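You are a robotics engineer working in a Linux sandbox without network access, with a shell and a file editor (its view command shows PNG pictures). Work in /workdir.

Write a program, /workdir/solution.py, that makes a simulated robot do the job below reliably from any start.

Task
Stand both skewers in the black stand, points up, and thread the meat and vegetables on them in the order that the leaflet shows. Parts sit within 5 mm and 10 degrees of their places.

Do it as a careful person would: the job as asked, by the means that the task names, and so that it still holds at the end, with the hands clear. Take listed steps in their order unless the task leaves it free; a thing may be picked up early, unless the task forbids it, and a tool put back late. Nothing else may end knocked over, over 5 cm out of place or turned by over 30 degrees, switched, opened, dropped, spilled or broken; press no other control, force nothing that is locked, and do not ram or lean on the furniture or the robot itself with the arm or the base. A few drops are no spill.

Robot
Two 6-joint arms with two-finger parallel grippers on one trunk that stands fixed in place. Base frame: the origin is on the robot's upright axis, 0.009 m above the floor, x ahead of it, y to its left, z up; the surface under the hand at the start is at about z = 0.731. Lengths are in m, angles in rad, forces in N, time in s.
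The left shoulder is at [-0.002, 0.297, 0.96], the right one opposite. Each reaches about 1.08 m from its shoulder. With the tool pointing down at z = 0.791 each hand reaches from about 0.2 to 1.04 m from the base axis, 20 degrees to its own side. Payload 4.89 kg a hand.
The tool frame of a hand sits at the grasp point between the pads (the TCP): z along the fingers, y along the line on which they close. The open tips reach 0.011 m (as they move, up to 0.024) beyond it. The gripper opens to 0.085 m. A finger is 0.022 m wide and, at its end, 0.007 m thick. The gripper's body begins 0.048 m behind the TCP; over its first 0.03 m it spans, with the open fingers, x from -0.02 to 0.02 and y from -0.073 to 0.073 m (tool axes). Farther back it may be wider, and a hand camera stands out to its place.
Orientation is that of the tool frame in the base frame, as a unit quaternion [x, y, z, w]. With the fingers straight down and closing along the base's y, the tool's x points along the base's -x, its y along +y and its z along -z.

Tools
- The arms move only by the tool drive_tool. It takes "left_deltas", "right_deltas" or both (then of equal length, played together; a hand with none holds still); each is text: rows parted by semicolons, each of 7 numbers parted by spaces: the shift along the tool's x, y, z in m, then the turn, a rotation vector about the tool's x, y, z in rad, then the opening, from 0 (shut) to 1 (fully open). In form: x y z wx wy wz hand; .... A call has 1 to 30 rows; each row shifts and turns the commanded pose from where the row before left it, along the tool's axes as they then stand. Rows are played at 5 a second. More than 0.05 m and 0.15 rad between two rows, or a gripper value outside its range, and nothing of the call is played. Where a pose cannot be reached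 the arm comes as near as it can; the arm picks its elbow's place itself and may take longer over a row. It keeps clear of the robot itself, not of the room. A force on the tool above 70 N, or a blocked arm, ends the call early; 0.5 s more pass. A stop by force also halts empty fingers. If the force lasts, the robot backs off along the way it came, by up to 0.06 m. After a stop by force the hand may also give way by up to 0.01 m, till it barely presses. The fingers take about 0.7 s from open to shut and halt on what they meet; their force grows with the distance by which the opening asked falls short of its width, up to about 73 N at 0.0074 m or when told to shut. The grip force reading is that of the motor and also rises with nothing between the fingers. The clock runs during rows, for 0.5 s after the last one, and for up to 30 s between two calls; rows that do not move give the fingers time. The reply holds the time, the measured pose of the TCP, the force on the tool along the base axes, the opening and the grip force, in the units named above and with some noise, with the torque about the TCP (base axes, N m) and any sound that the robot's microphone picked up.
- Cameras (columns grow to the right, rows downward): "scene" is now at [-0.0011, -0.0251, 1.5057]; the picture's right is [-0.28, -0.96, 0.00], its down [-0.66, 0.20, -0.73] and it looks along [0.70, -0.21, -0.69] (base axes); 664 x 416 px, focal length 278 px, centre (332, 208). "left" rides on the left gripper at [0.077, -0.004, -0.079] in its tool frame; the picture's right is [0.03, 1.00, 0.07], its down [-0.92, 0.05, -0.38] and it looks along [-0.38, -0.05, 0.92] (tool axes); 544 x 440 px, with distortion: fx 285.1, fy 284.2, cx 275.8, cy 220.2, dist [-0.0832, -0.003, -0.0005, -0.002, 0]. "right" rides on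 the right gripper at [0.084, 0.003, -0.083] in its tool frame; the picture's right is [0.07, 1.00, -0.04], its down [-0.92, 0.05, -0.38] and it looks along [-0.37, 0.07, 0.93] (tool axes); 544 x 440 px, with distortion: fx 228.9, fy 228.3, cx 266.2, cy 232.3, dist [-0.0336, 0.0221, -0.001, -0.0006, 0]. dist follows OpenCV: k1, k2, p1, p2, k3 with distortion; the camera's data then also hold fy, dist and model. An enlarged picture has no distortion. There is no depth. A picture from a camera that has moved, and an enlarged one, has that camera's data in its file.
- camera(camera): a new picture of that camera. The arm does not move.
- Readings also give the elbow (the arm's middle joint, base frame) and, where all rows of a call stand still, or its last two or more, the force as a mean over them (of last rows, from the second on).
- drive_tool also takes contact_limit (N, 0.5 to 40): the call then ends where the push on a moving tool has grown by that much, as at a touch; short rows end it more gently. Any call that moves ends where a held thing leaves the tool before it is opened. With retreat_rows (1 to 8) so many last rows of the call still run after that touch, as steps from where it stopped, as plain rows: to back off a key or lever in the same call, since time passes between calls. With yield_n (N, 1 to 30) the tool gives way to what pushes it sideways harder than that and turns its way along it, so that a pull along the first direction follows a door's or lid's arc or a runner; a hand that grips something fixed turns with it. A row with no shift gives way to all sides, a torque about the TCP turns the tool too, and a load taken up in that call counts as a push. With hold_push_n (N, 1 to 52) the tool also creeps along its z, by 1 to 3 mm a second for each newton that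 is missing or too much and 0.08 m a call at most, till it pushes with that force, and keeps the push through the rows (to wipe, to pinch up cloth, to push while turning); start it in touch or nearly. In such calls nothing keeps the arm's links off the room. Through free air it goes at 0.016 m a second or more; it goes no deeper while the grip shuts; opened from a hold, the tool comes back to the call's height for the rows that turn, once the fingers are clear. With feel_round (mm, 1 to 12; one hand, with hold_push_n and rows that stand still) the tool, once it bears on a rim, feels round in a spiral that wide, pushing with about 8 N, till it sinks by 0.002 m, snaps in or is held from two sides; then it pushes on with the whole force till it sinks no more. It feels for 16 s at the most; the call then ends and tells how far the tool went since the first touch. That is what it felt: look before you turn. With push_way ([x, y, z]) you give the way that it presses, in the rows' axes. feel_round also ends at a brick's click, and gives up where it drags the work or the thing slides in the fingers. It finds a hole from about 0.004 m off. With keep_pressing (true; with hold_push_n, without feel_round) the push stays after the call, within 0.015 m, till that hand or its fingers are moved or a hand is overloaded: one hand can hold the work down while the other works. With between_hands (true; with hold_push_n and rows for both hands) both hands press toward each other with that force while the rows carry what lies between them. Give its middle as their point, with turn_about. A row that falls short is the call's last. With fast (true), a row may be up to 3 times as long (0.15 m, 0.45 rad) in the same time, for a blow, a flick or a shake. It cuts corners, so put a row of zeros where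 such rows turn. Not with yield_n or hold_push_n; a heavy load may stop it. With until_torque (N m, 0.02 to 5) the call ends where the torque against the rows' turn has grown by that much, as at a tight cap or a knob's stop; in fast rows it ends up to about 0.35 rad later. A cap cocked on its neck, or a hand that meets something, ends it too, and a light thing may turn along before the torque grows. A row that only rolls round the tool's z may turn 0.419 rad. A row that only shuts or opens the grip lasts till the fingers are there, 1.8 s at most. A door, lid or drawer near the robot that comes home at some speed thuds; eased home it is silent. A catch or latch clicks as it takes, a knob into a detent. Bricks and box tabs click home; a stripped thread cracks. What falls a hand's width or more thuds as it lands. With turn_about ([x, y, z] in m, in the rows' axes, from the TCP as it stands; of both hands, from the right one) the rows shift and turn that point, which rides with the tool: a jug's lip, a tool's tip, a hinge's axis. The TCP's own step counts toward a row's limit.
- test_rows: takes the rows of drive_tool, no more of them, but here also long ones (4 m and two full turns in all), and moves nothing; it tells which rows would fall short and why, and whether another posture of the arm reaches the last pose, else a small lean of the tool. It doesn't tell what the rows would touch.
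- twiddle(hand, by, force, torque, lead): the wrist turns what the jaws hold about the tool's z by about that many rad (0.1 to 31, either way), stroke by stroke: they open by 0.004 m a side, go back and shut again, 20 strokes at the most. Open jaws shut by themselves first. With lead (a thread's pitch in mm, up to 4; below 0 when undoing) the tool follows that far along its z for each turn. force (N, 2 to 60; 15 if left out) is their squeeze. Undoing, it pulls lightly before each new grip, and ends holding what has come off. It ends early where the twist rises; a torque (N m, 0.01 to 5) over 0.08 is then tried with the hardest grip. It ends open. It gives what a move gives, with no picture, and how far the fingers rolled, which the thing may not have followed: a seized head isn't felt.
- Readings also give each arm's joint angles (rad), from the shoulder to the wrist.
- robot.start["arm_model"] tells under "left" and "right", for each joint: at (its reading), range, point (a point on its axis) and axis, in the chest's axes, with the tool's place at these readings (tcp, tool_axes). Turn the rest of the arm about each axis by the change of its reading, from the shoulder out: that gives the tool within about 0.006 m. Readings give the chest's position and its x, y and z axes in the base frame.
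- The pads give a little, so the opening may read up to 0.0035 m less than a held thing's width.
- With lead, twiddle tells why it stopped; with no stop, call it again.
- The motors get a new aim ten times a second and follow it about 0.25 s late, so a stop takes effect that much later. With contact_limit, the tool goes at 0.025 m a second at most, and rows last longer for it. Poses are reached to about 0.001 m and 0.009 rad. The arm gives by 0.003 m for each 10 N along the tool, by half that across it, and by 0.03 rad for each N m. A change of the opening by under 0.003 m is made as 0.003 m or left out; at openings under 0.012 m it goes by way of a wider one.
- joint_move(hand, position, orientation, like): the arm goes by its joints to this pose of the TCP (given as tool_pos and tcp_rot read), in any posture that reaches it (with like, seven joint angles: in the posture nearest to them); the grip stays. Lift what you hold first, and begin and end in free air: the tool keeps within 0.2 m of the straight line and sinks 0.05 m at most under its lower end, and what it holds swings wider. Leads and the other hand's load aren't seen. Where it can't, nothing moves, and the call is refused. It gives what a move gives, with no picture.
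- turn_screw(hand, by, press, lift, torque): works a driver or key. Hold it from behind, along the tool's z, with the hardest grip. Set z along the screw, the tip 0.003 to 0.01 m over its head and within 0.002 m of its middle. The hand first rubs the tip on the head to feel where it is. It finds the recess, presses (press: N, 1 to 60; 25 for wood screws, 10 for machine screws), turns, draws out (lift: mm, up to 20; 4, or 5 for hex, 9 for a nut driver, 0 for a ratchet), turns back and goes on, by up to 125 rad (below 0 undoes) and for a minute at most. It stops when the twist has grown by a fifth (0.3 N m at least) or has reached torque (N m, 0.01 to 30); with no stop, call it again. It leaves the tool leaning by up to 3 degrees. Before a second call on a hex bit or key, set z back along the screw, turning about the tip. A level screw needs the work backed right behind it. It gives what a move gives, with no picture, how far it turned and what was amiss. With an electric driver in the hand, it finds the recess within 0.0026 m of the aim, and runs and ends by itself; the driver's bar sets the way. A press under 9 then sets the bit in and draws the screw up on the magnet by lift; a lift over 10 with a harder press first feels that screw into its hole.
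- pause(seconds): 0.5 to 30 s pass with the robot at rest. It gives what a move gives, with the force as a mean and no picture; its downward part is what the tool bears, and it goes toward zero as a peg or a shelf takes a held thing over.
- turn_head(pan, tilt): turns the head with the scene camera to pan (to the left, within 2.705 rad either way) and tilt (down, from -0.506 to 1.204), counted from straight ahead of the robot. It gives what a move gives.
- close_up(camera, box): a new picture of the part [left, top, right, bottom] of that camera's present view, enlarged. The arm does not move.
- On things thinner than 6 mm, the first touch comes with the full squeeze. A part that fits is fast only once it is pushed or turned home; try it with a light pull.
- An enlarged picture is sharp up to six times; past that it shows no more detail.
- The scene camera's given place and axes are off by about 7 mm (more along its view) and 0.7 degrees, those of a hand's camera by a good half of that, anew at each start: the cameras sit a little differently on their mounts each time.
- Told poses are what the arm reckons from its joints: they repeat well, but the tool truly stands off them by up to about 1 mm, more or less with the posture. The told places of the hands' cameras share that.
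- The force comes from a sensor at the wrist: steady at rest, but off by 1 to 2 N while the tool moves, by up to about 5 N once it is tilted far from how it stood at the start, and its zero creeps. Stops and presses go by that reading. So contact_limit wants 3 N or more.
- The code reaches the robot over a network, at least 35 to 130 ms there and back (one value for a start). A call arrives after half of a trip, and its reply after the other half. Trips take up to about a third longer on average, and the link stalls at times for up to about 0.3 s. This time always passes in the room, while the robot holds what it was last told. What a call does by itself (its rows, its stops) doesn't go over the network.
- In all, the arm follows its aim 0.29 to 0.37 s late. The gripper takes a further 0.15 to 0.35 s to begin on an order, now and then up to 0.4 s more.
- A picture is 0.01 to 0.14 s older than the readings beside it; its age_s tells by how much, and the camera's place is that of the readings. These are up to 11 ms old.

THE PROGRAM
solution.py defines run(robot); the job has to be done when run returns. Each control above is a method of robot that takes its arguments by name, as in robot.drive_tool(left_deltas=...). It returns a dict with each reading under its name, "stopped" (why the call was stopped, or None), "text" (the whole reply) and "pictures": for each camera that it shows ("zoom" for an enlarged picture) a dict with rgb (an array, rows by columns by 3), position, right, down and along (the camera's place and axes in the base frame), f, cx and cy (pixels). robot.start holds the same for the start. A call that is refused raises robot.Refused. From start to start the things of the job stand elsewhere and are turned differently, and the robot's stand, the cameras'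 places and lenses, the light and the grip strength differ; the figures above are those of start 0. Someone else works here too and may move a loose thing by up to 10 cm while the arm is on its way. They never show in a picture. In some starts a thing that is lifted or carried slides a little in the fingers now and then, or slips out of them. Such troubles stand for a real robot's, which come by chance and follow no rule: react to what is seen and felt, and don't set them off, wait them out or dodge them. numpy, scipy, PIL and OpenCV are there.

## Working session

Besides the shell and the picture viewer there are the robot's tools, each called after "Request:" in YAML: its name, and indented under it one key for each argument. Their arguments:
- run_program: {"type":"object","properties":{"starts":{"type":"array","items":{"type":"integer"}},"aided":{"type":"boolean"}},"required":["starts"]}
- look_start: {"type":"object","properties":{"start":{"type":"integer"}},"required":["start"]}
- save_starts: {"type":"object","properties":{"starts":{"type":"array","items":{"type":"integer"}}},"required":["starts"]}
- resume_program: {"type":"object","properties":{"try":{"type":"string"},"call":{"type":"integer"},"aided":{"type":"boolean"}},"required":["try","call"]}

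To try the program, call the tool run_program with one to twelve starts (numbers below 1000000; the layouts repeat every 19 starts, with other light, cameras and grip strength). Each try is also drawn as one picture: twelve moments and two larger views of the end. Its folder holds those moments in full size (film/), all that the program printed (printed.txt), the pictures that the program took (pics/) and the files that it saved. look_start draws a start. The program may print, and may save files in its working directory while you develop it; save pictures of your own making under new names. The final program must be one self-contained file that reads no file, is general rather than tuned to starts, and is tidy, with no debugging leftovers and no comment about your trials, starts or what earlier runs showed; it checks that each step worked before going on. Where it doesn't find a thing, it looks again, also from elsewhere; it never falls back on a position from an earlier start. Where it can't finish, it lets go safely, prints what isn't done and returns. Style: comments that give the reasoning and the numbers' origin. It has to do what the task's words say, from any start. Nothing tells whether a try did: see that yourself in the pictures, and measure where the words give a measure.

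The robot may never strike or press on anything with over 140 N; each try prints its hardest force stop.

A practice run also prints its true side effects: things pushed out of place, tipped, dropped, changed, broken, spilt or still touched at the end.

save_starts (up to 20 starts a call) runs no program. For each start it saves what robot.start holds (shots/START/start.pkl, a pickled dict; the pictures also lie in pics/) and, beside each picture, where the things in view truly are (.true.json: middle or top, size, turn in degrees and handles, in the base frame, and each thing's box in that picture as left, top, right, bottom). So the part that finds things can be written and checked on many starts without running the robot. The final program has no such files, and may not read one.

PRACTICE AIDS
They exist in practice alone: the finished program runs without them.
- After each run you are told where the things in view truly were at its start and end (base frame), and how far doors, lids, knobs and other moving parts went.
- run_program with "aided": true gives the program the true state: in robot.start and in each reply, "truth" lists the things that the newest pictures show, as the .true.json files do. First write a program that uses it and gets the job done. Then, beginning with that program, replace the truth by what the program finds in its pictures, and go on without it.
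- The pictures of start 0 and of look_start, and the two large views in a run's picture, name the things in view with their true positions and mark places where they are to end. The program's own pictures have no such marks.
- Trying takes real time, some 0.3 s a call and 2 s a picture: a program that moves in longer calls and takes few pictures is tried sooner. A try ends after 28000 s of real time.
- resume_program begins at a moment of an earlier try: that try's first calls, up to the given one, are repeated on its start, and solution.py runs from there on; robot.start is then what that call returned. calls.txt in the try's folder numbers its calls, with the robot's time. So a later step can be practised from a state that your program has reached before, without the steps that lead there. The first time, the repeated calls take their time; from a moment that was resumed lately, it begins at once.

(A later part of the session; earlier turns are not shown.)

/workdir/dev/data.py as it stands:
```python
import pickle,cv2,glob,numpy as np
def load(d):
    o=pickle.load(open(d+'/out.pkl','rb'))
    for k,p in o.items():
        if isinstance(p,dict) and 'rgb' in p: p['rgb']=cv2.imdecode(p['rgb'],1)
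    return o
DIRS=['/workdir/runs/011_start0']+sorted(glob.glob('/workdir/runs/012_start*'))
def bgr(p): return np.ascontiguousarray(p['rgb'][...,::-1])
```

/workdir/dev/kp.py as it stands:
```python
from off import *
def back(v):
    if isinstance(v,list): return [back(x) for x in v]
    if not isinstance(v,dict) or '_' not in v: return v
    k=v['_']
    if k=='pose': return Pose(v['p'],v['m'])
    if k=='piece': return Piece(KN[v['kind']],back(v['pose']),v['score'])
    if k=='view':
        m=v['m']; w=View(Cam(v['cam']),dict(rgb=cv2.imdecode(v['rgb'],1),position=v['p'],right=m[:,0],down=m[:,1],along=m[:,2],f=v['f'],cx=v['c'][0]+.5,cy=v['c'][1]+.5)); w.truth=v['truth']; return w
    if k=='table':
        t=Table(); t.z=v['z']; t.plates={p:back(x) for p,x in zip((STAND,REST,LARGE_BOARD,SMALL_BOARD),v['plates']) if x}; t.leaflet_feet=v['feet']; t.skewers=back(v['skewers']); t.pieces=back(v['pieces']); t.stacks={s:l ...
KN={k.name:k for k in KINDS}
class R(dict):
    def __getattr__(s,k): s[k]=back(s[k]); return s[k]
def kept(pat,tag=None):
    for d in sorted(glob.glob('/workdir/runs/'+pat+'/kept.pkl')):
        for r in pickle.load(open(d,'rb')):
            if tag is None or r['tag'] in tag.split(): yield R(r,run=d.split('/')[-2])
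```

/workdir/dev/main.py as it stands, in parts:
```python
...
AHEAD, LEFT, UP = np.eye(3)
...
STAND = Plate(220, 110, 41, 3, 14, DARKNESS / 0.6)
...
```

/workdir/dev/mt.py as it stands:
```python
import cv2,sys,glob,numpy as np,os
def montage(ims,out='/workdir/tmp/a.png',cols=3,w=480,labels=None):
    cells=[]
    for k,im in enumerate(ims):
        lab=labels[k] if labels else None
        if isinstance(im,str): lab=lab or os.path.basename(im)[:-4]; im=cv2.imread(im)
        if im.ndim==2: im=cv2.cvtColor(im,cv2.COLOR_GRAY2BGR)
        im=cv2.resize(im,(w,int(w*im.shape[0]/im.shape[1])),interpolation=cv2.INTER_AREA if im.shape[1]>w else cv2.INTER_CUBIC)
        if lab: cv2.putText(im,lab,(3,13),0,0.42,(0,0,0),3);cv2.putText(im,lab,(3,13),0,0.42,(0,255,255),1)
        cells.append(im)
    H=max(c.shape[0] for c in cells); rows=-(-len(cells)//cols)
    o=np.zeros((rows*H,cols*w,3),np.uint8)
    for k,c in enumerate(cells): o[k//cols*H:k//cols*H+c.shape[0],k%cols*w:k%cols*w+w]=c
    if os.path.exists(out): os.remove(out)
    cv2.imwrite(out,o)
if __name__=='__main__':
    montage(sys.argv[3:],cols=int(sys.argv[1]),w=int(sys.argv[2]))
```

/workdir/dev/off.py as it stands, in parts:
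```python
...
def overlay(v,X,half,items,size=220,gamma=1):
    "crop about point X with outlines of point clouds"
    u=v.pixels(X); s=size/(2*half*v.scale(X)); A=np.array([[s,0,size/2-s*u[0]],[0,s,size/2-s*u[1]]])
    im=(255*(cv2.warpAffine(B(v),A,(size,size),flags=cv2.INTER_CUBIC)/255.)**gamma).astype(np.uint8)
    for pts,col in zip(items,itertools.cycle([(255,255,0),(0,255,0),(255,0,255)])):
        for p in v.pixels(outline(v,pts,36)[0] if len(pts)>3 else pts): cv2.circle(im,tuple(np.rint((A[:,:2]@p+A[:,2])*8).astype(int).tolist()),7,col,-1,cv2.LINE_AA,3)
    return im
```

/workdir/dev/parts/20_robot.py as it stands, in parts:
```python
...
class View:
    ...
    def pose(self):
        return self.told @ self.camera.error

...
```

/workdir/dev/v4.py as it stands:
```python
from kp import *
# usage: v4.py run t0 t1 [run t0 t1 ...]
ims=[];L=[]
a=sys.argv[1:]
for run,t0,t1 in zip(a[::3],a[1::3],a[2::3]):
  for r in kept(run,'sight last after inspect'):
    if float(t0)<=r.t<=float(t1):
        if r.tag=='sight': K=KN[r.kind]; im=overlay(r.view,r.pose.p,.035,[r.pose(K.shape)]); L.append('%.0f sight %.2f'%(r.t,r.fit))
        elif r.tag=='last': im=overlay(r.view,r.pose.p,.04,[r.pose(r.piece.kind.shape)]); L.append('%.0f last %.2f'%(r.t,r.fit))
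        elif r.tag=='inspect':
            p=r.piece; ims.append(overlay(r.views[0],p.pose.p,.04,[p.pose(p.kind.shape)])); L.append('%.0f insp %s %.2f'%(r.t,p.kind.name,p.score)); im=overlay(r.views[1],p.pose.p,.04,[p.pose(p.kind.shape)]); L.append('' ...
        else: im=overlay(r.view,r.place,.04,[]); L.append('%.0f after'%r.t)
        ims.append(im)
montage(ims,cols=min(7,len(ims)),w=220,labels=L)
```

Request:
run_program:
  starts: [407,408,409,410,411,412,413,414]
  aided: true

```text
start 407: the program ran to its end; ended at 1997 s after 1397 calls; force stops 0; side effects: st lamb1 on the floor; picture: runs/040_start407/film.png
truly, at the start (base frame, m): skewer stand middle [0.857, -0.078, 0.753], turned -88.0 degrees; steel skewer middle [0.689, -0.081, 0.762], turned -91.0 degrees; steel skewer middle [0.752, -0.091, 0.762], turned -173.0 degrees; red onion round middle [0.972, -0.408, 0.743], turned 29.0 degrees; lamb cube middle [0.718, 0.202, 0.749], turned 71.0 degrees; green pepper chunk middle [0.949, -0.206, 0.745], turned -110.0 degrees; lamb cube middle [0.665, 0.101, 0.749], turned -39.0 degrees; small tomato middle [0.656, -0.284, 0.751], turned 116.0 degrees; aubergine round middle [0.86, -0.56, 0.758], turned -149.0 degrees; kofte ball middle [0.888, 0.26, 0.757], turned -100.0 degrees; aubergine round middle [0.832, -0.369, 0.758], turned 94.0 degrees; kofte ball middle [0.831, 0.333, 0.747], turned -19.0 degrees; small tomato middle [0.763, -0.321, 0.761], turned 20.0 degrees; vegetable board middle [0.809, -0.435, 0.74], turned -95.0 degrees; meat board middle [0.891, 0.179, 0.74], turned -90.0 degrees; skewer rest middle [0.713, -0.059, 0.75], turned -94.0 degrees
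truly, at the end (base frame, m): skewer stand middle [0.857, -0.078, 0.753], turned -88.0 degrees; steel skewer middle [0.855, -0.023, 0.857], turned 78.0 degrees; steel skewer middle [0.854, -0.063, 0.755], turned 21.0 degrees; red onion round middle [0.854, -0.023, 0.814], turned 66.0 degrees; lamb cube middle [0.854, -0.023, 0.856], turned 96.0 degrees; green pepper chunk middle [0.854, -0.022, 0.832], turned -91.0 degrees; lamb cube middle [-0.476, 0.21, 0.011], turned 76.0 degrees; small tomato middle [0.855, -0.023, 0.886], turned 133.0 degrees; aubergine round middle [0.86, -0.56, 0.758], turned -149.0 degrees; kofte ball middle [0.888, 0.26, 0.757], turned -100.0 degrees; aubergine round middle [0.832, -0.369, 0.758], turned 94.0 degrees; kofte ball middle [0.831, 0.333, 0.747], turned -19.0 degrees; small tomato middle [0.763, -0.321, 0.761], turned 20.0 degrees
 122.1 ! FAULT skewers [-71.5  50.2   0. ] 
 135.4 ! SETBACK new (0) the skewer is not where it should be 
 170.6 ! FAULT drop 21 
 180.4 ! retry the skewer has slipped from the fingers 
 183.7 ! SETBACK new (0) the skewer has slipped from the fingers 
 381.1 ! SETBACK new (1) no skewer can be taken 
 397.2 ! SETBACK new (1) no skewer can be taken 
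 466.6 ! SETBACK new (1) no skewer can be taken 
 546.9 ! SETBACK new (1) no skewer can be taken 
 629.3 ! SETBACK new (1) no skewer can be taken 
 711.5 ! SETBACK new (1) no skewer can be taken 
 794.3 ! SETBACK new (1) no skewer can be taken 
 878.6 ! SETBACK new (1) no skewer can be taken 
 894.2 ! FAULT guess [ 89.6 -43.5   0. ] 
 907.7 ! SETBACK thread_next (0) no onion is where one seemed to be 
1206.3 ! FAULT drop 2 
1223.4 ! retry the lamb has slipped from the fingers 
1581.1 ! FAULT drop 5 
1601.4 ! retry the lamb has slipped from the fingers 
1605.2 ! SETBACK thread_next (0) the lamb has slipped from the fingers 
Not done: the right skewer is not in the stand and lacks aubergine, kofte, aubergine, kofte, tomato.
The last trouble: the lamb has slipped from the fingers.
1997.4 ! end; real 1.49e+03 cpu 132

start 408: the program ran to its end; ended at 1484 s after 912 calls; force stops 0; side effects: none; picture: runs/040_start408/film.png
truly, at the start (base frame, m): 
truly, at the end (base frame, m): skewer stand middle [0.836, -0.251, 0.751], turned -86.0 degrees; steel skewer middle [0.926, -0.286, 0.764], turned 92.0 degrees; steel skewer middle [0.833, -0.196, 0.855], turned 67.0 degrees; red onion round middle [0.834, -0.195, 0.812], turned -167.0 degrees; lamb cube middle [0.708, -0.011, 0.747], turned 145.0 degrees; green pepper chunk middle [0.95, -0.571, 0.743], turned 106.0 degrees; lamb cube middle [0.87, 0.198, 0.747], turned -15.0 degrees; small tomato middle [0.634, -0.551, 0.749], turned 39.0 degrees; aubergine round middle [0.748, -0.417, 0.756], turned 38.0 degrees; kofte ball middle [0.593, -0.23, 0.745], turned 61.0 degrees; aubergine round middle [0.744, -0.681, 0.751], turned -165.0 degrees; kofte ball middle [0.97, -0.017,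 0.745], turned 157.0 degrees; small tomato middle [0.85, -0.44, 0.759], turned 160.0 degrees
 192.1 ! FAULT drop 29 
 203.3 ! retry the skewer has slipped from the fingers 
 206.7 ! SETBACK new (1) the skewer has slipped from the fingers 
 212.6 ! SETBACK new (1) no skewer can be taken 
 284.6 ! SETBACK new (1) no skewer can be taken 
 367.4 ! SETBACK new (1) no skewer can be taken 
 450.1 ! SETBACK new (1) no skewer can be taken 
 531.8 ! SETBACK new (1) no skewer can be taken 
 614.5 ! SETBACK new (1) no skewer can be taken 
 698.3 ! SETBACK new (1) no skewer can be taken 
 860.0 ! SETBACK thread_next (0) the onion is not on the skewer 
 882.4 ! SETBACK thread_next (0) no onion is where one seemed to be 
 984.9 ! SETBACK thread_next (0) no onion is where one seemed to be 
1081.0 ! SETBACK thread_next (0) no onion is where one seemed to be 
1181.5 ! SETBACK thread_next (0) no onion is where one seemed to be 
1279.3 ! SETBACK thread_next (0) no onion is where one seemed to be 
1375.7 ! SETBACK thread_next (0) no onion is where one seemed to be 
1473.7 ! SETBACK thread_next (0) no onion is where one seemed to be 
Not done: the right skewer is not in the stand and lacks aubergine, kofte, aubergine, kofte, tomato.
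Not done: the left skewer lacks onion, lamb, pepper, lamb, tomato.
The last trouble: no onion is where one seemed to be.
1483.6 ! end; real 1.09e+03 cpu 150

start 409: the program ran to its end; ended at 3155 s after 2366 calls; force stops 0; side effects: st tomato1 on the floor; picture: runs/040_start409/film.png
truly, at the start (base frame, m): skewer stand middle [0.884, -0.179, 0.754], turned 84.0 degrees; steel skewer middle [0.709, -0.188, 0.763], turned -175.0 degrees; steel skewer middle [0.762, -0.196, 0.763], turned 171.0 degrees; red onion round middle [0.976, -0.553, 0.744], turned -117.0 degrees; lamb cube middle [0.687, -0.009, 0.75], turned 3.0 degrees; green pepper chunk middle [0.891, -0.36, 0.756], turned -155.0 degrees; lamb cube middle [0.729, 0.133, 0.75], turned 73.0 degrees; small tomato middle [0.701, -0.367, 0.752], turned 171.0 degrees; aubergine round middle [0.832, -0.476, 0.759], turned -135.0 degrees; kofte ball middle [0.881, 0.026, 0.758], turned 13.0 degrees; aubergine round middle [0.74, -0.565, 0.759], turned 138.0 degrees; kofte ball middle [0.808, 0.273, 0.748], turned 16.0 degrees; small tomato middle [0.775, -0.421, 0.762], turned 166.0 degrees; vegetable board middle [0.832, -0.473, 0.741], turned -96.0 degrees; meat board middle [0.883, 0.083, 0.741], turned -108.0 degrees; skewer rest middle [0.739, -0.163, 0.751], turned -90.0 degrees
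truly, at the end (base frame, m): skewer stand middle [0.884, -0.179, 0.754], turned 84.0 degrees; steel skewer middle [0.89, -0.124, 0.858], turned 72.0 degrees; steel skewer middle [0.878, -0.233, 0.858], turned 65.0 degrees; red onion round middle [0.891, -0.124, 0.815], turned -79.0 degrees; lamb cube middle [0.89, -0.124, 0.885], turned -14.0 degrees; green pepper chunk middle [0.89, -0.124, 0.861], turned -157.0 degrees; lamb cube middle [0.891, -0.124, 0.837], turned 86.0 degrees; small tomato middle [0.891, -0.123, 0.915], turned -169.0 degrees; aubergine round middle [0.878, -0.234, 0.82], turned -118.0 degrees; kofte ball middle [0.878, -0.233, 0.895], turned -3.0 degrees; aubergine round middle [0.879, -0.233, 0.87], turned 167.0 degrees; kofte ball middle [0.878, -0.232, 0.845], turned 37.0 degrees; small tomato middle [0.572, -0.706, 0.014], turned -128.0 degrees
 119.2 ! FAULT skewers [ 15.8 -54.9   0. ] 
 130.9 ! SETBACK new (0) the skewer is not where it was 
 279.8 ! FAULT drop 6 
 293.7 ! retry the skewer has slipped from the fingers 
 297.0 ! SETBACK new (1) the skewer has slipped from the fingers 
 663.3 ! FAULT piece [ 26.7 -27.8   0. ] 
 673.8 ! SETBACK thread_next (1) the aubergine is not where it was 
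 842.7 ! FAULT drop 36 
 846.8 ! retry the aubergine has slipped from the fingers 
 975.4 ! FAULT drop 23 
 981.7 ! retry the lamb has slipped from the fingers 
 985.3 ! SETBACK thread_next (0) the lamb has slipped from the fingers 
1332.3 ! FAULT drop 5 
1349.5 ! retry the kofte has slipped from the fingers 
1353.1 ! SETBACK thread_next (1) the kofte has slipped from the fingers 
1442.4 ! carried by swing 
1487.1 ! FAULT piece [-24.8  59.6   0. ] 
1492.0 ! SETBACK thread_next (0) the pepper is not where it was 
1637.3 ! FAULT guess [34.2 26.3  0. ] 
1649.1 ! SETBACK thread_next (1) no aubergine is where one seemed to be 
1799.1 ! FAULT stand [-41.8  15.7   0. ] 
1806.9 ! retry the stand has been moved 
1813.5 ! FAULT drop 27 
1840.7 ! FAULT guess [ 29.6 -92.1   0. ] 
1852.5 ! SETBACK thread_next (0) no lamb is where one seemed to be 
2029.8 ! FAULT guess [24.1 14.   0. ] 
2216.8 ! FAULT stand [-21.3   3.3   0. ] 
2225.9 ! retry the stand has been moved 
2513.5 ! FAULT guess [20.4  7.7  0. ] 
2525.2 ! FAULT piece [-34.9  60.8   0. ] 
2536.4 ! SETBACK thread_next (1) the tomato is not where it was 
2676.9 ! FAULT drop 9 
2689.7 ! retry the tomato has slipped from the fingers 
2693.3 ! SETBACK thread_next (1) the tomato has slipped from the fingers 
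2766.9 ! SETBACK thread_next (1) no tomato is in sight 
2843.1 ! SETBACK thread_next (1) no tomato is in sight 
2917.3 ! SETBACK thread_next (1) no tomato is in sight 
2991.5 ! SETBACK thread_next (1) no tomato is in sight 
3066.6 ! SETBACK thread_next (1) no tomato is in sight 
3144.3 ! SETBACK thread_next (1) no tomato is in sight 
Not done: the right skewer lacks tomato.
The last trouble: no tomato is in sight.
3155.2 ! end; real 2.33e+03 cpu 123

start 410: the program ran to its end; ended at 2393 s after 1715 calls; force stops 0; side effects: none; picture: runs/040_start410/film.png
truly, at the start (base frame, m): skewer stand middle [0.872, -0.002, 0.762], turned -75.0 degrees; steel skewer middle [0.66, -0.064, 0.771], turned -160.0 degrees; steel skewer middle [0.718, -0.049, 0.771], turned -160.0 degrees; red onion round middle [0.693, -0.223, 0.752], turned 72.0 degrees; lamb cube middle [0.946, 0.333, 0.758], turned 93.0 degrees; green pepper chunk middle [0.743, -0.279, 0.758], turned 65.0 degrees; lamb cube middle [0.674, 0.126, 0.758], turned -137.0 degrees; small tomato middle [0.984, -0.215, 0.76], turned 22.0 degrees; aubergine round middle [0.859, -0.362, 0.767], turned 17.0 degrees; kofte ball middle [0.706, 0.308, 0.76], turned 74.0 degrees; aubergine round middle [0.704, -0.502, 0.757], turned 53.0 degrees; kofte ball middle [0.775, 0.367, 0.761], turned -47.0 degrees; small tomato middle [0.679, -0.301, 0.76], turned 39.0 degrees; skewer rest middle [0.683, -0.033, 0.759], turned -75.0 degrees; meat board middle [0.84, 0.272, 0.749], turned -64.0 degrees
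truly, at the end (base frame, m): skewer stand middle [0.872, -0.002, 0.762], turned -75.0 degrees; steel skewer middle [0.886, -0.054, 0.866], turned 76.0 degrees; steel skewer middle [0.858, 0.051, 0.866], turned 79.0 degrees; red onion round middle [0.857, 0.051, 0.823], turned 112.0 degrees; lamb cube middle [0.858, 0.051, 0.892], turned 90.0 degrees; green pepper chunk middle [0.857, 0.052, 0.868], turned -83.0 degrees; lamb cube middle [0.857, 0.051, 0.844], turned -164.0 degrees; small tomato middle [0.887, -0.054, 0.93], turned 42.0 degrees; aubergine round middle [0.885, -0.054, 0.878], turned 98.0 degrees; kofte ball middle [0.887, -0.053, 0.853], turned -143.0 degrees; aubergine round middle [0.885, -0.054, 0.828], turned 89.0 degrees; kofte ball middle [0.887, -0.054, 0.902], turned -61.0 degrees; small tomato middle [0.859, 0.051, 0.922], turned 78.0 degrees
 124.0 ! FAULT skewers [-35.8  79.1   0. ] 
 136.7 ! SETBACK new (0) the skewer is not where it was 
 626.0 ! FAULT drop 29 
 632.4 ! retry the aubergine has slipped from the fingers 
 636.2 ! SETBACK thread_next (1) the aubergine has slipped from the fingers 
 797.0 ! FAULT piece [-77.9  17.6   0. ] 
 806.9 ! SETBACK thread_next (0) the lamb is not where it was 
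1239.8 ! retry the point missed the pepper's bore 
1259.2 ! retry the point missed the pepper's bore 
1278.8 ! retry the point missed the pepper's bore 
1330.7 ! SETBACK thread_next (1) no aubergine is where one seemed to be 
1353.1 ! SETBACK thread_next (1) no aubergine is where one seemed to be 
1888.6 ! FAULT drop 18 
1904.5 ! retry the kofte has slipped from the fingers 
1908.2 ! SETBACK thread_next (1) the kofte has slipped from the fingers 
2392.7 ! end; real 1.77e+03 cpu 68.7

start 411: the program ran to its end; ended at 2710 s after 1984 calls; force stops 0; side effects: st tomato1 on the floor; picture: runs/040_start411/film.png
truly, at the start (base frame, m): skewer stand middle [0.896, -0.089, 0.761], turned -102.0 degrees; steel skewer middle [0.669, -0.128, 0.77], turned -168.0 degrees; steel skewer middle [0.739, -0.122, 0.77], turned 15.0 degrees; red onion round middle [0.732, -0.396, 0.751], turned -57.0 degrees; lamb cube middle [0.862, 0.342, 0.757], turned -163.0 degrees; green pepper chunk middle [0.829, -0.603, 0.753], turned 59.0 degrees; lamb cube middle [0.79, -0.005, 0.757], turned 99.0 degrees; small tomato middle [0.694, -0.305, 0.759], turned 154.0 degrees; aubergine round middle [0.974, -0.278, 0.756], turned -70.0 degrees; kofte ball middle [0.963, 0.127, 0.755], turned 127.0 degrees; aubergine round middle [0.898, -0.347, 0.766], turned -62.0 degrees; kofte ball middle [0.738, 0.255, 0.755], turned 120.0 degrees; small tomato middle [0.852, -0.269, 0.769], turned -45.0 degrees; meat board middle [0.844, 0.184, 0.748], turned -98.0 degrees; skewer rest middle [0.696, -0.1, 0.758], turned -83.0 degrees; vegetable board middle [0.872, -0.393, 0.748], turned -80.0 degrees
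truly, at the end (base frame, m): skewer stand middle [0.896, -0.089, 0.761], turned -102.0 degrees; steel skewer middle [0.907, -0.035, 0.865], turned 72.0 degrees; steel skewer middle [0.885, -0.143, 0.865], turned 71.0 degrees; red onion round middle [0.908, -0.034, 0.821], turned -45.0 degrees; lamb cube middle [0.908, -0.034, 0.891], turned 173.0 degrees; green pepper chunk middle [0.908, -0.036, 0.867], turned 173.0 degrees; lamb cube middle [0.908, -0.036, 0.843], turned 80.0 degrees; small tomato middle [0.908, -0.036, 0.921], turned 157.0 degrees; aubergine round middle [0.885, -0.142, 0.827], turned -56.0 degrees; kofte ball middle [0.886, -0.143, 0.902], turned 110.0 degrees; aubergine round middle [0.886, -0.142, 0.877], turned -50.0 degrees; kofte ball middle [0.886, -0.143, 0.852], turned 93.0 degrees; small tomato middle [0.51, -0.993, 0.019], turned -49.0 degrees
 141.2 ! FAULT stand [29.5 36.8  0. ] 
 156.6 ! retry the stand has been moved 
 538.7 ! FAULT stand [-11.5  22.2   0. ] 
 538.7 ! FAULT drop 5 
 547.5 ! retry the stand has been moved 
 549.8 ! SETBACK thread_next (1) the stand has been moved 
1246.7 ! FAULT drop 20 
1259.5 ! retry the pepper has slipped from the fingers 
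1263.2 ! SETBACK thread_next (0) the pepper has slipped from the fingers 
2044.0 ! FAULT stand [45.  59.5  0. ] 
2051.9 ! retry the stand has been moved 
2226.5 ! FAULT drop 18 
2236.5 ! retry the tomato has slipped from the fingers 
2240.3 ! SETBACK thread_next (1) the tomato has slipped from the fingers 
2247.2 ! SETBACK thread_next (1) no tomato is in sight 
2317.8 ! SETBACK thread_next (1) no tomato is in sight 
2392.9 ! SETBACK thread_next (1) no tomato is in sight 
2469.8 ! SETBACK thread_next (1) no tomato is in sight 
2545.5 ! SETBACK thread_next (1) no tomato is in sight 
2622.5 ! SETBACK thread_next (1) no tomato is in sight 
2699.1 ! SETBACK thread_next (1) no tomato is in sight 
Not done: the right skewer lacks tomato.
The last trouble: no tomato is in sight.
2709.7 ! end; real 1.95e+03 cpu 89.7

start 412: the program ran to its end; ended at 2568 s after 1877 calls; force stops 0; side effects: none; picture: runs/040_start412/film.png
truly, at the start (base frame, m): skewer stand middle [0.878, -0.087, 0.754], turned -101.0 degrees; steel skewer middle [0.693, -0.093, 0.763], turned -169.0 degrees; steel skewer middle [0.752, -0.088, 0.763], turned -169.0 degrees; red onion round middle [0.694, -0.386, 0.744], turned 98.0 degrees; lamb cube middle [0.821, 0.078, 0.76], turned 74.0 degrees; green pepper chunk middle [0.838, -0.311, 0.756], turned 103.0 degrees; lamb cube middle [0.94, 0.351, 0.75], turned 170.0 degrees; small tomato middle [0.975, -0.281, 0.752], turned 83.0 degrees; aubergine round middle [0.905, -0.306, 0.759], turned -100.0 degrees; kofte ball middle [0.704, 0.136, 0.758], turned 168.0 degrees; aubergine round middle [0.873, -0.576, 0.749], turned 162.0 degrees; kofte ball middle [0.773, 0.372, 0.748], turned -130.0 degrees; small tomato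 middle [0.688, -0.279, 0.752], turned 161.0 degrees; meat board middle [0.787, 0.178, 0.741], turned -107.0 degrees; skewer rest middle [0.72, -0.066, 0.751], turned -85.0 degrees; vegetable board middle [0.88, -0.376, 0.741], turned -75.0 degrees
truly, at the end (base frame, m): skewer stand middle [0.878, -0.087, 0.754], turned -101.0 degrees; steel skewer middle [0.889, -0.033, 0.858], turned 73.0 degrees; steel skewer middle [0.867, -0.141, 0.858], turned 70.0 degrees; red onion round middle [0.888, -0.033, 0.815], turned 111.0 degrees; lamb cube middle [0.89, -0.034, 0.837], turned 82.0 degrees; green pepper chunk middle [0.89, -0.033, 0.861], turned 119.0 degrees; lamb cube middle [0.889, -0.033, 0.884], turned 148.0 degrees; small tomato middle [0.89, -0.033, 0.914], turned 97.0 degrees; aubergine round middle [0.867, -0.14, 0.82], turned -95.0 degrees; kofte ball middle [0.704, 0.136, 0.758], turned 168.0 degrees; aubergine round middle [0.77, -0.179, 0.749], turned 159.0 degrees; kofte ball middle [0.868, -0.142, 0.845], turned -166.0 degrees; small tomato middle [0.712, -0.179, 0.754], turned 168.0 degrees
 119.6 ! FAULT skewers [-51.1 -53.8   0. ] 
 131.9 ! SETBACK new (0) the skewer is not where it should be 
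 162.4 ! FAULT stand [ 76.5 -41.3   0. ] 
 177.1 ! retry the stand has been moved 
 294.7 ! FAULT stand [ 42.6 -33.1   0. ] 
 307.8 ! retry the stand has been moved 
 453.4 ! FAULT stand [-14.5  36.9   0. ] 
 461.4 ! retry the stand has been moved 
 670.2 ! FAULT guess [49.5 -6.7  0. ] 
 681.2 ! SETBACK thread_next (0) no lamb is where one seemed to be 
1205.0 ! FAULT stand [ 5.9 -9.6  0. ] 
1212.3 ! retry the stand has been moved 
1355.7 ! FAULT stand [14.8 58.6  0. ] 
1364.7 ! retry the stand has been moved 
1370.1 ! FAULT drop 33 
1378.8 ! retry the aubergine has slipped from the fingers 
1382.5 ! SETBACK thread_next (1) the aubergine has slipped from the fingers 
1412.4 ! SETBACK thread_next (1) the fingers met something beside the aubergine 
1518.1 ! SETBACK thread_next (1) the fingers met something beside the aubergine 
1611.3 ! SETBACK thread_next (1) no aubergine is where one seemed to be 
1714.2 ! SETBACK thread_next (1) the fingers met something beside the aubergine 
1807.2 ! SETBACK thread_next (1) no aubergine is where one seemed to be 
1898.0 ! SETBACK thread_next (1) no aubergine is where one seemed to be 
2000.7 ! SETBACK thread_next (1) the fingers met something beside the aubergine 
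2337.2 ! FAULT drop 2 
2351.1 ! retry the tomato has slipped from the fingers 
2357.9 ! SETBACK thread_next (0) the tomato has slipped from the fingers 
Not done: the right skewer lacks aubergine, kofte, tomato.
The last trouble: the tomato has slipped from the fingers.
2568.5 ! end; real 1.89e+03 cpu 113

start 413: the program ran to its end; ended at 2000 s after 1407 calls; force stops 0; side effects: none; picture: runs/040_start413/film.png
truly, at the start (base frame, m): skewer stand middle [0.911, -0.098, 0.757], turned -82.0 degrees; steel skewer middle [0.699, -0.029, 0.766], turned -160.0 degrees; steel skewer middle [0.744, -0.041, 0.766], turned -171.0 degrees; red onion round middle [0.694, -0.314, 0.747], turned -47.0 degrees; lamb cube middle [0.815, 0.069, 0.753], turned -11.0 degrees; green pepper chunk middle [0.7, -0.555, 0.749], turned 154.0 degrees; lamb cube middle [0.782, -0.403, 0.763], turned 2.0 degrees; small tomato middle [0.849, 0.296, 0.765], turned 90.0 degrees; aubergine round middle [0.924, -0.404, 0.762], turned -21.0 degrees; kofte ball middle [0.631, -0.035, 0.751], turned 92.0 degrees; aubergine round middle [0.669, -0.476, 0.752], turned 67.0 degrees; kofte ball middle [0.8, 0.222, 0.761], turned 130.0 degrees; small tomato middle [0.7, -0.25, 0.755], turned -173.0 degrees; skewer rest middle [0.72, -0.008, 0.754], turned -92.0 degrees; meat board middle [0.845, 0.233, 0.744], turned -93.0 degrees; vegetable board middle [0.853, -0.395, 0.744], turned -78.0 degrees
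truly, at the end (base frame, m): skewer stand middle [0.911, -0.098, 0.757], turned -82.0 degrees; steel skewer middle [0.945, 0.104, 0.751], turned 119.0 degrees; steel skewer middle [0.902, -0.044, 0.861], turned -15.0 degrees; red onion round middle [0.902, -0.043, 0.818], turned 67.0 degrees; lamb cube middle [0.902, -0.043, 0.888], turned -179.0 degrees; green pepper chunk middle [0.903, -0.043, 0.864], turned -167.0 degrees; lamb cube middle [0.902, -0.044, 0.84], turned 29.0 degrees; small tomato middle [0.902, -0.042, 0.918], turned 83.0 degrees; aubergine round middle [0.924, -0.404, 0.762], turned -21.0 degrees; kofte ball middle [0.631, -0.035, 0.751], turned 92.0 degrees; aubergine round middle [0.669, -0.476, 0.752], turned 67.0 degrees; kofte ball middle [0.8, 0.222, 0.761], turned 130.0 degrees; small tomato middle [0.692, -0.243, 0.755], turned -172.0 degrees
 140.6 ! FAULT drop 31 
 151.2 ! retry the skewer has slipped from the fingers 
 154.4 ! SETBACK new (0) the skewer has slipped from the fingers 
 182.2 ! retry stopped in row 7 (right hand): the held thing left the tool; the commanded pose is now the meas
 184.9 ! SETBACK new (0) stopped in row 7 (right hand): the held thing left the tool; the commanded pose is no
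 381.7 ! FAULT skewers [17.6 11.8  0. ] 
 381.7 ! SETBACK new (1) no skewer can be taken 
 397.1 ! SETBACK new (1) no skewer can be taken 
 464.1 ! SETBACK new (1) no skewer can be taken 
 540.1 ! SETBACK new (1) no skewer can be taken 
 616.5 ! SETBACK new (1) no skewer can be taken 
 695.7 ! SETBACK new (1) no skewer can be taken 
 772.5 ! SETBACK new (1) no skewer can be taken 
 850.1 ! SETBACK new (1) no skewer can be taken 
 978.3 ! FAULT drop 15 
 988.2 ! retry the onion has slipped from the fingers 
 991.9 ! SETBACK thread_next (0) the onion has slipped from the fingers 
1243.0 ! FAULT stand [ 38.  -82.1   0. ] 
1250.3 ! retry the stand has been moved 
1474.0 ! FAULT piece [-76.8 -56.9   0. ] 
1487.6 ! SETBACK thread_next (0) the lamb is not where it was 
1613.8 ! FAULT drop 39 
1620.3 ! retry the lamb has slipped from the fingers 
1624.0 ! SETBACK thread_next (0) the lamb has slipped from the fingers 
1826.3 ! FAULT guess [46.1 19.1  0. ] 
1840.3 ! SETBACK thread_next (0) no tomato is where one seemed to be 
Not done: the right skewer is not in the stand and lacks aubergine, kofte, aubergine, kofte, tomato.
The last trouble: no tomato is where one seemed to be.
2000.2 ! end; real 1.53e+03 cpu 144

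start 414: the program ran to its end; ended at 2094 s after 1410 calls; force stops 0; side effects: none; picture: runs/040_start414/film.png
truly, at the start (base frame, m): skewer stand middle [0.879, -0.196, 0.755], turned -93.0 degrees; steel skewer middle [0.628, -0.305, 0.764], turned 165.0 degrees; steel skewer middle [0.693, -0.308, 0.764], turned -179.0 degrees; red onion round middle [0.804, 0.167, 0.755], turned 160.0 degrees; lamb cube middle [0.616, 0.01, 0.751], turned -170.0 degrees; green pepper chunk middle [0.66, -0.451, 0.747], turned 90.0 degrees; lamb cube middle [0.683, 0.02, 0.751], turned 77.0 degrees; small tomato middle [0.642, -0.562, 0.753], turned -65.0 degrees; aubergine round middle [0.883, -0.636, 0.76], turned -134.0 degrees; kofte ball middle [0.997, 0.041, 0.749], turned -80.0 degrees; aubergine round middle [0.908, -0.568, 0.76], turned 39.0 degrees; kofte ball middle [0.807, -0.464, 0.759], turned -177.0 degrees; small tomato middle [0.963, -0.364, 0.753], turned -5.0 degrees; skewer rest middle [0.665, -0.281, 0.752], turned -95.0 degrees; meat board middle [0.875, 0.088, 0.742], turned -91.0 degrees; vegetable board middle [0.854, -0.556, 0.742], turned -105.0 degrees
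truly, at the end (base frame, m): skewer stand middle [0.879, -0.196, 0.755], turned -93.0 degrees; steel skewer middle [0.883, -0.141, 0.859], turned 71.0 degrees; steel skewer middle [0.949, -0.088, 0.754], turned 129.0 degrees; red onion round middle [0.884, -0.141, 0.815], turned 141.0 degrees; lamb cube middle [0.883, -0.141, 0.885], turned 176.0 degrees; green pepper chunk middle [0.883, -0.141, 0.861], turned 173.0 degrees; lamb cube middle [0.883, -0.142, 0.837], turned 78.0 degrees; small tomato middle [0.883, -0.142, 0.915], turned -142.0 degrees; aubergine round middle [0.883, -0.636, 0.76], turned -134.0 degrees; kofte ball middle [0.997, 0.041, 0.749], turned -80.0 degrees; aubergine round middle [0.908, -0.568, 0.76], turned 39.0 degrees; kofte ball middle [0.807, -0.464, 0.759], turned -177.0 degrees; small tomato middle [0.963, -0.364, 0.753], turned -5.0 degrees
 127.1 ! FAULT skewers [  1.9 -17.7   0. ] 
 151.2 ! FAULT drop 35 
 162.8 ! retry the skewer has slipped from the fingers 
 166.1 ! SETBACK new (0) the skewer has slipped from the fingers 
 291.0 ! FAULT skewers [-22.7   6.5   0. ] 
 291.0 ! SETBACK new (1) no skewer can be taken 
 304.5 ! SETBACK new (1) no skewer can be taken 
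 376.2 ! SETBACK new (1) no skewer can be taken 
 457.5 ! SETBACK new (1) no skewer can be taken 
 536.2 ! SETBACK new (1) no skewer can be taken 
 617.0 ! SETBACK new (1) no skewer can be taken 
 697.4 ! SETBACK new (1) no skewer can be taken 
 778.0 ! SETBACK new (1) no skewer can be taken 
1132.0 ! FAULT piece [-83.1 -43.8   0. ] 
1141.8 ! SETBACK thread_next (0) the pepper is not where it was 
1163.7 ! SETBACK thread_next (0) no pepper is where one seemed to be 
1373.5 ! FAULT drop 24 
1379.8 ! retry the pepper has slipped from the fingers 
1384.7 ! SETBACK thread_next (0) the pepper has slipped from the fingers 
1703.2 ! FAULT guess [20.7 -1.5  0. ] 
1716.3 ! FAULT piece [-39.7  18.5   0. ] 
1727.7 ! SETBACK thread_next (0) the tomato is not where it was 
1851.1 ! FAULT drop 0 
1866.1 ! retry the tomato has slipped from the fingers 
1869.9 ! SETBACK thread_next (0) the tomato has slipped from the fingers 
Not done: the right skewer is not in the stand and lacks aubergine, kofte, aubergine, kofte, tomato.
The last trouble: the tomato has slipped from the fingers.
2093.9 ! end; real 1.5e+03 cpu 145
```

```bash
cd /workdir/dev
cat off.py | head -60; cat > v6.py <<'E'
from kp import *
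ims=[];L=[]
a=sys.argv[1:]
for run,t0 in zip(a[::2],a[1::2]):
    r=next(r for r in kept(run,'survey') if r.t>float(t0))
    T=r.table; pts=[s(np.linspace(-.026,.198,12)[:,None]*UP) for s in T.skewers]+[pose(pl.shape) for pl,pose in T.plates.items()]
    ims.append(overlay(r.parts[1],T.plates[STAND].p-.05*AHEAD,.24,pts,size=520)); L.append('%s %.0f'%(run[-3:],r.t))
    print(run,r.t,[(s.p,s.axis) for s in T.skewers],[(t['centre'],t['tilt']) for t in r.parts[1].truth or [] if 'steel' in t['name']])
montage(ims,cols=3,w=520,labels=L)
E
python v6.py 040*407 185 040*408 207 040*409 297 040*413 155 040*413 185 040*414 167
```

```text
import pickle,glob,sys,time
from main import *
from data import load
from mt import montage
np.set_printoptions(precision=2,suppress=True,linewidth=200)
class Cam:
    def __init__(s,name): s.name=name; s.error=Pose(np.zeros(3)); s.arm=None if name=='scene' else name
def views(d):
    o=load(d); cams={n:Cam(n) for n in ('left','right','scene')}; V={}
    for k,p in o.items():
        if k=='truth' or p.get('dist') is not None: continue
        n=p.get('cam') or (k.split('_')[0] if '_' in k else 'scene')
        V[k]=View(cams[n],p); V[k].raw=p
    return V,cams,o['truth']
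def B(v): return np.ascontiguousarray(v.rgb[...,::-1])
NEW=sorted(glob.glob('/workdir/runs/014_start*'))
def cviews(d):
    V,cams,T=views(d); E=pickle.load(open('/workdir/dev/cal.pkl','rb')).get(d)
    if E:
        for n,c in cams.items(): c.error=Pose(*E[n])
    return V,cams,T
def rectv(v,O,a,b,lim,s,gamma=1,grid=0):
    uu=lim[0]+np.arange(int((lim[1]-lim[0])*s))/s; vv=lim[3]-np.arange(int((lim[3]-lim[2])*s))/s
    X=O+uu[None,:,None]*a*MM+vv[:,None,None]*b*MM; uv=v.pixels(X).astype(np.float32)
    im=(255*(cv2.remap(B(v),uv[...,0],uv[...,1],cv2.INTER_CUBIC)/255.)**gamma).astype(np.uint8)
    if grid:
      for u in range(-500,501,grid):
        x=int((u-lim[0])*s); cv2.putText(im,str(u),(x-10,12),0,0.33,(0,255,255))
        for w in range(-500,501,grid):
            y=int((lim[3]-w)*s); cv2.circle(im,(x,y),1,(0,0,255),-1); cv2.putText(im,str(w),(0,y+4),0,0.33,(0,255,255))
    return im
def tz(T): return min(t['foot_top_z'][0] for t in T if t['tilt']==0)
def kind_of(t): return next((k for k in KINDS if k.name in t['name']),None)
def overlay(v,X,half,items,size=220,gamma=1):
    "crop about point X with outlines of point clouds"
    u=v.pixels(X); s=size/(2*half*v.scale(X)); A=np.array([[s,0,size/2-s*u[0]],[0,s,size/2-s*u[1]]])
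    im=(255*(cv2.warpAffine(B(v),A,(size,size),flags=cv2.INTER_CUBIC)/255.)**gamma).astype(np.uint8)
    for pts,col in zip(items,itertools.cycle([(255,255,0),(0,255,0),(255,0,255)])):
        for p in v.pixels(outline(v,pts,36)[0] if len(pts)>3 else pts): cv2.circle(im,tuple(np.rint((A[:,:2]@p+A[:,2])*8).astype(int).tolist()),7,col,-1,cv2.LINE_AA,3)
    return im
040*407 255.2 [(array([0.69, 0.01, 0.76]), array([ 0.02, -1.  ,  0.  ])), (array([0.82, 0.02, 0.76]), array([ 0.33, -0.95,  0.  ]))] [([0.688, -0.08, 0.762], 90), ([0.854, -0.063, 0.755], 95)]
040*408 212.6 [] [([0.926, -0.286, 0.764], 83), ([0.832, -0.196, 0.855], 0)]
040*409 303.6 [(array([ 0.78, -0.14,  0.76]), array([-0.48, -0.87,  0.  ]))] [([0.89, -0.124, 0.858], 0), ([0.738, -0.217, 0.762], 87)]
040*413 160.7 [(array([0.74, 0.04, 0.77]), array([ 0.09, -1.  ,  0.  ])), (array([0.85, 0.06, 0.77]), array([0.86, 0.52, 0.  ]))] [([0.945, 0.104, 0.751], 95), ([0.744, -0.041, 0.766], 90)]
040*413 256.9 [(array([0.75, 0.03, 0.77]), array([ 0.29, -0.96,  0.  ])), (array([0.75, 0.03, 0.77]), array([ 0.44, -0.9 ,  0.  ]))] [([0.945, 0.104, 0.751], 95), ([0.784, -0.044, 0.755], 98)]
040*414 172.4 [(array([ 0.66, -0.23,  0.76]), array([-0.34, -0.94,  0.  ])), (array([ 0.98, -0.47,  0.76]), array([ 0.71, -0.71,  0.  ]))] [([0.628, -0.305, 0.764], 90), ([0.949, -0.088, 0.754], 98)]
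```

View /workdir/tmp/a.png

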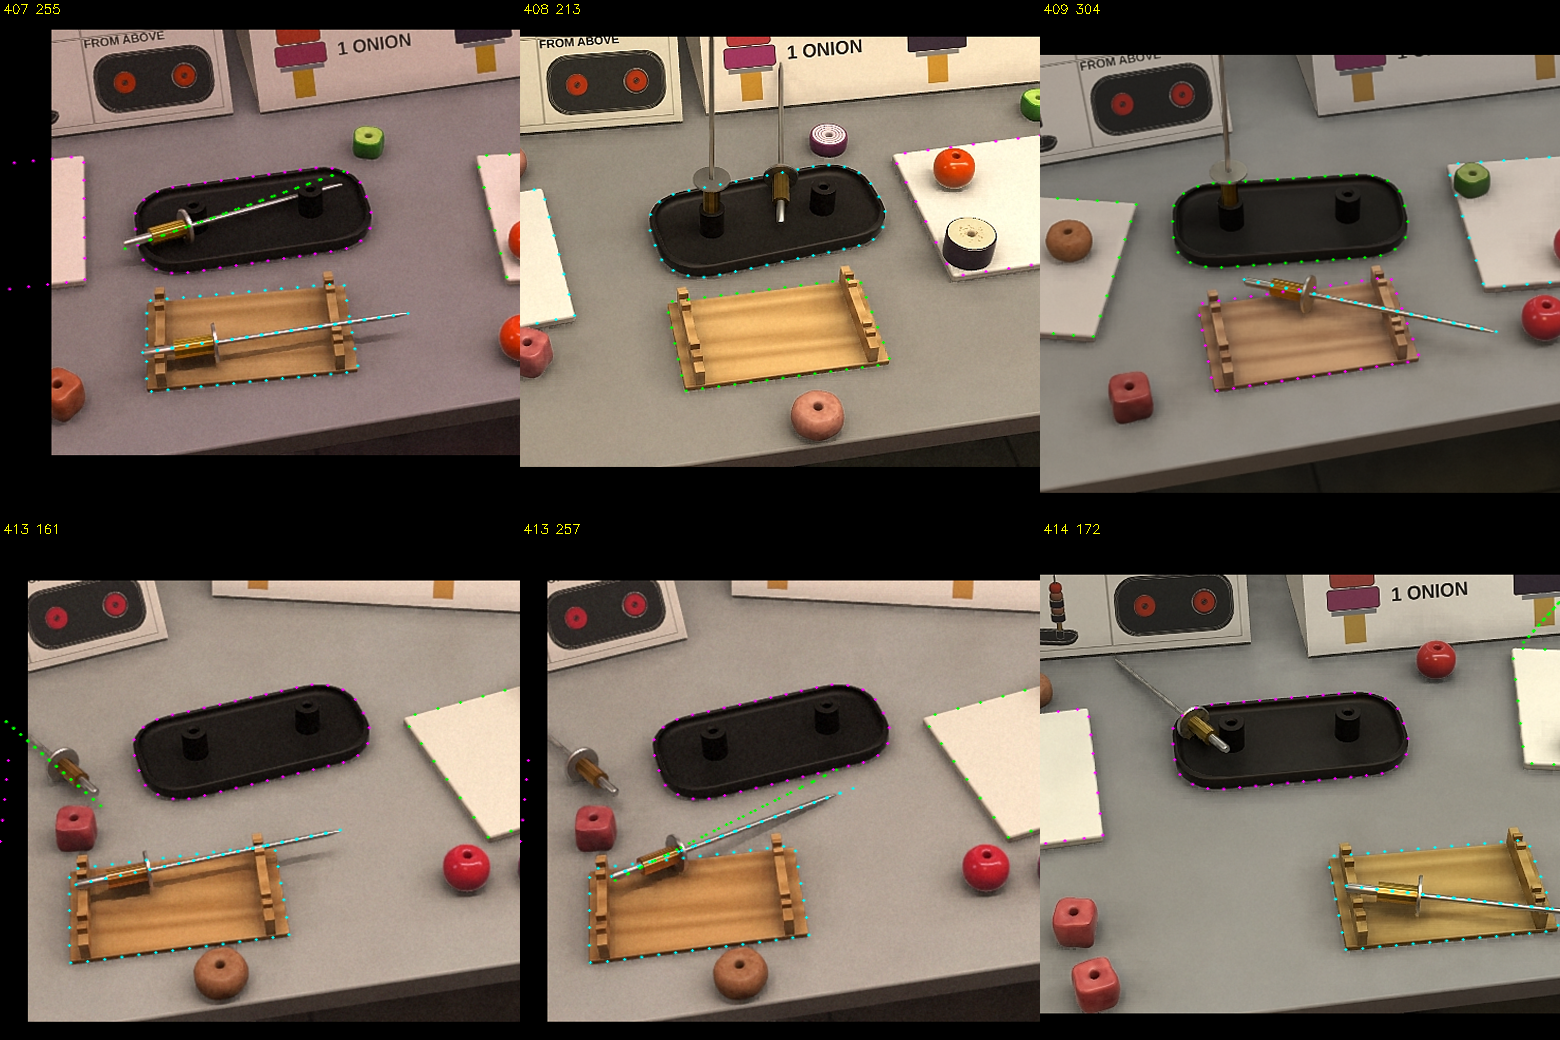

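```bash
cd /workdir/dev; grep -h "on seat" ../runs/040_start408/log.txt ../runs/040_start407/log.txt; awk '$1>1130 && $1<1400' ../runs/040_start410/log.txt | grep -v -e feel -e ' pinch ' -e plane -e 'stand by' | cut -c1-150; python v4.py 040*408 855 862 040*407 1224 1230 040*410 1130 1242 040*410 1320 1360
```

```text
 860.0 on seat 0.927 0.0701 
1066.5 on seat 0.837 1 | err [ 1.3  0.1 -0.9] tilt 0
1227.1 on seat 0.412 1 | err [ 131.2 -228.7   86.1] tilt 0
1389.0 on seat 0.453 1 | err [-1.   0.2 27.1] tilt 0
1605.2 on seat 0.301 0.338 | err [ 134.4 -228.2  134.1] tilt 0
1826.3 on seat 0.466 0.989 | err [-3.7  1.  27.1] tilt 0
1994.0 on seat 0.339 1 | err [ 0.5  1.  27.1] tilt 0
1208.9 pinched -0.62 -0.2 2.34 0.3 
1208.9   sight 0.832 [-0.1 -0.5 -6.5] 
1211.1   sight 0.815 [ 0.  -0.8 -6.6] 
1211.1 in hand [ 0.162  0.    -0.02 ] 0.532 1.9 | err [ 0.4 -0.5  3.1] tilt 0
1236.9   sight 0.828 [-0.1 -0.4 -6.6] 
1236.9 in hand [ 0.004  0.    -0.   ] 0.933 1.9 | err [-2.  -0.4  2.4] tilt 19
1239.8 ! retry the point missed the pepper's bore 
1256.4   sight 0.823 [-0.2 -0.7 -6.6] 
1256.4 in hand [-0.072 -0.     0.009] 0.47 1.6 | err [-1.5 -1.3  2. ] tilt 19
1259.2 ! retry the point missed the pepper's bore 
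1275.8   sight 0.808 [-0.4 -0.7 -6.6] 
1275.8 in hand [-0.245 -0.001  0.031] 0.497 2.1 | err [-1.3 -1.1  2.1] tilt 17
1278.8 ! retry the point missed the pepper's bore 
1295.4   sight 0.776 [-0.3 -0.6 -6.6] 
1295.4 in hand [-0.189 -0.001  0.024] -0.741 2.6 | err [-1.2 -0.2  2.3] tilt 15
1299.3   sight 0.777 [-0.  -0.4 -6.6] 
1299.3 in hand [ 0.099  0.    -0.013] 0.385 1.7 | err [-0.8 -0.9  2.3] tilt 15
1308.4 seated [ 0.5 -0.3  3. ] [-0.2  1.2 -0.2] 2.5 
1313.3 on seat 0.757 1 | err [ 0.9  0.  -1. ] tilt 0
1330.7 inspect aubergine 0.364 kofte 0.283 [0.634 0.774 0.   ] | err [  8.3   8.  -34.7] tilt 0
1330.7 ! SETBACK thread_next (1) no aubergine is where one seemed to be 
1353.1 inspect aubergine 0.364 lamb 0.194 [0.004 0.16  0.987] | err [ 18.2   6.7 -20.7] tilt 0
1353.1 ! SETBACK thread_next (1) no aubergine is where one seemed to be 
```

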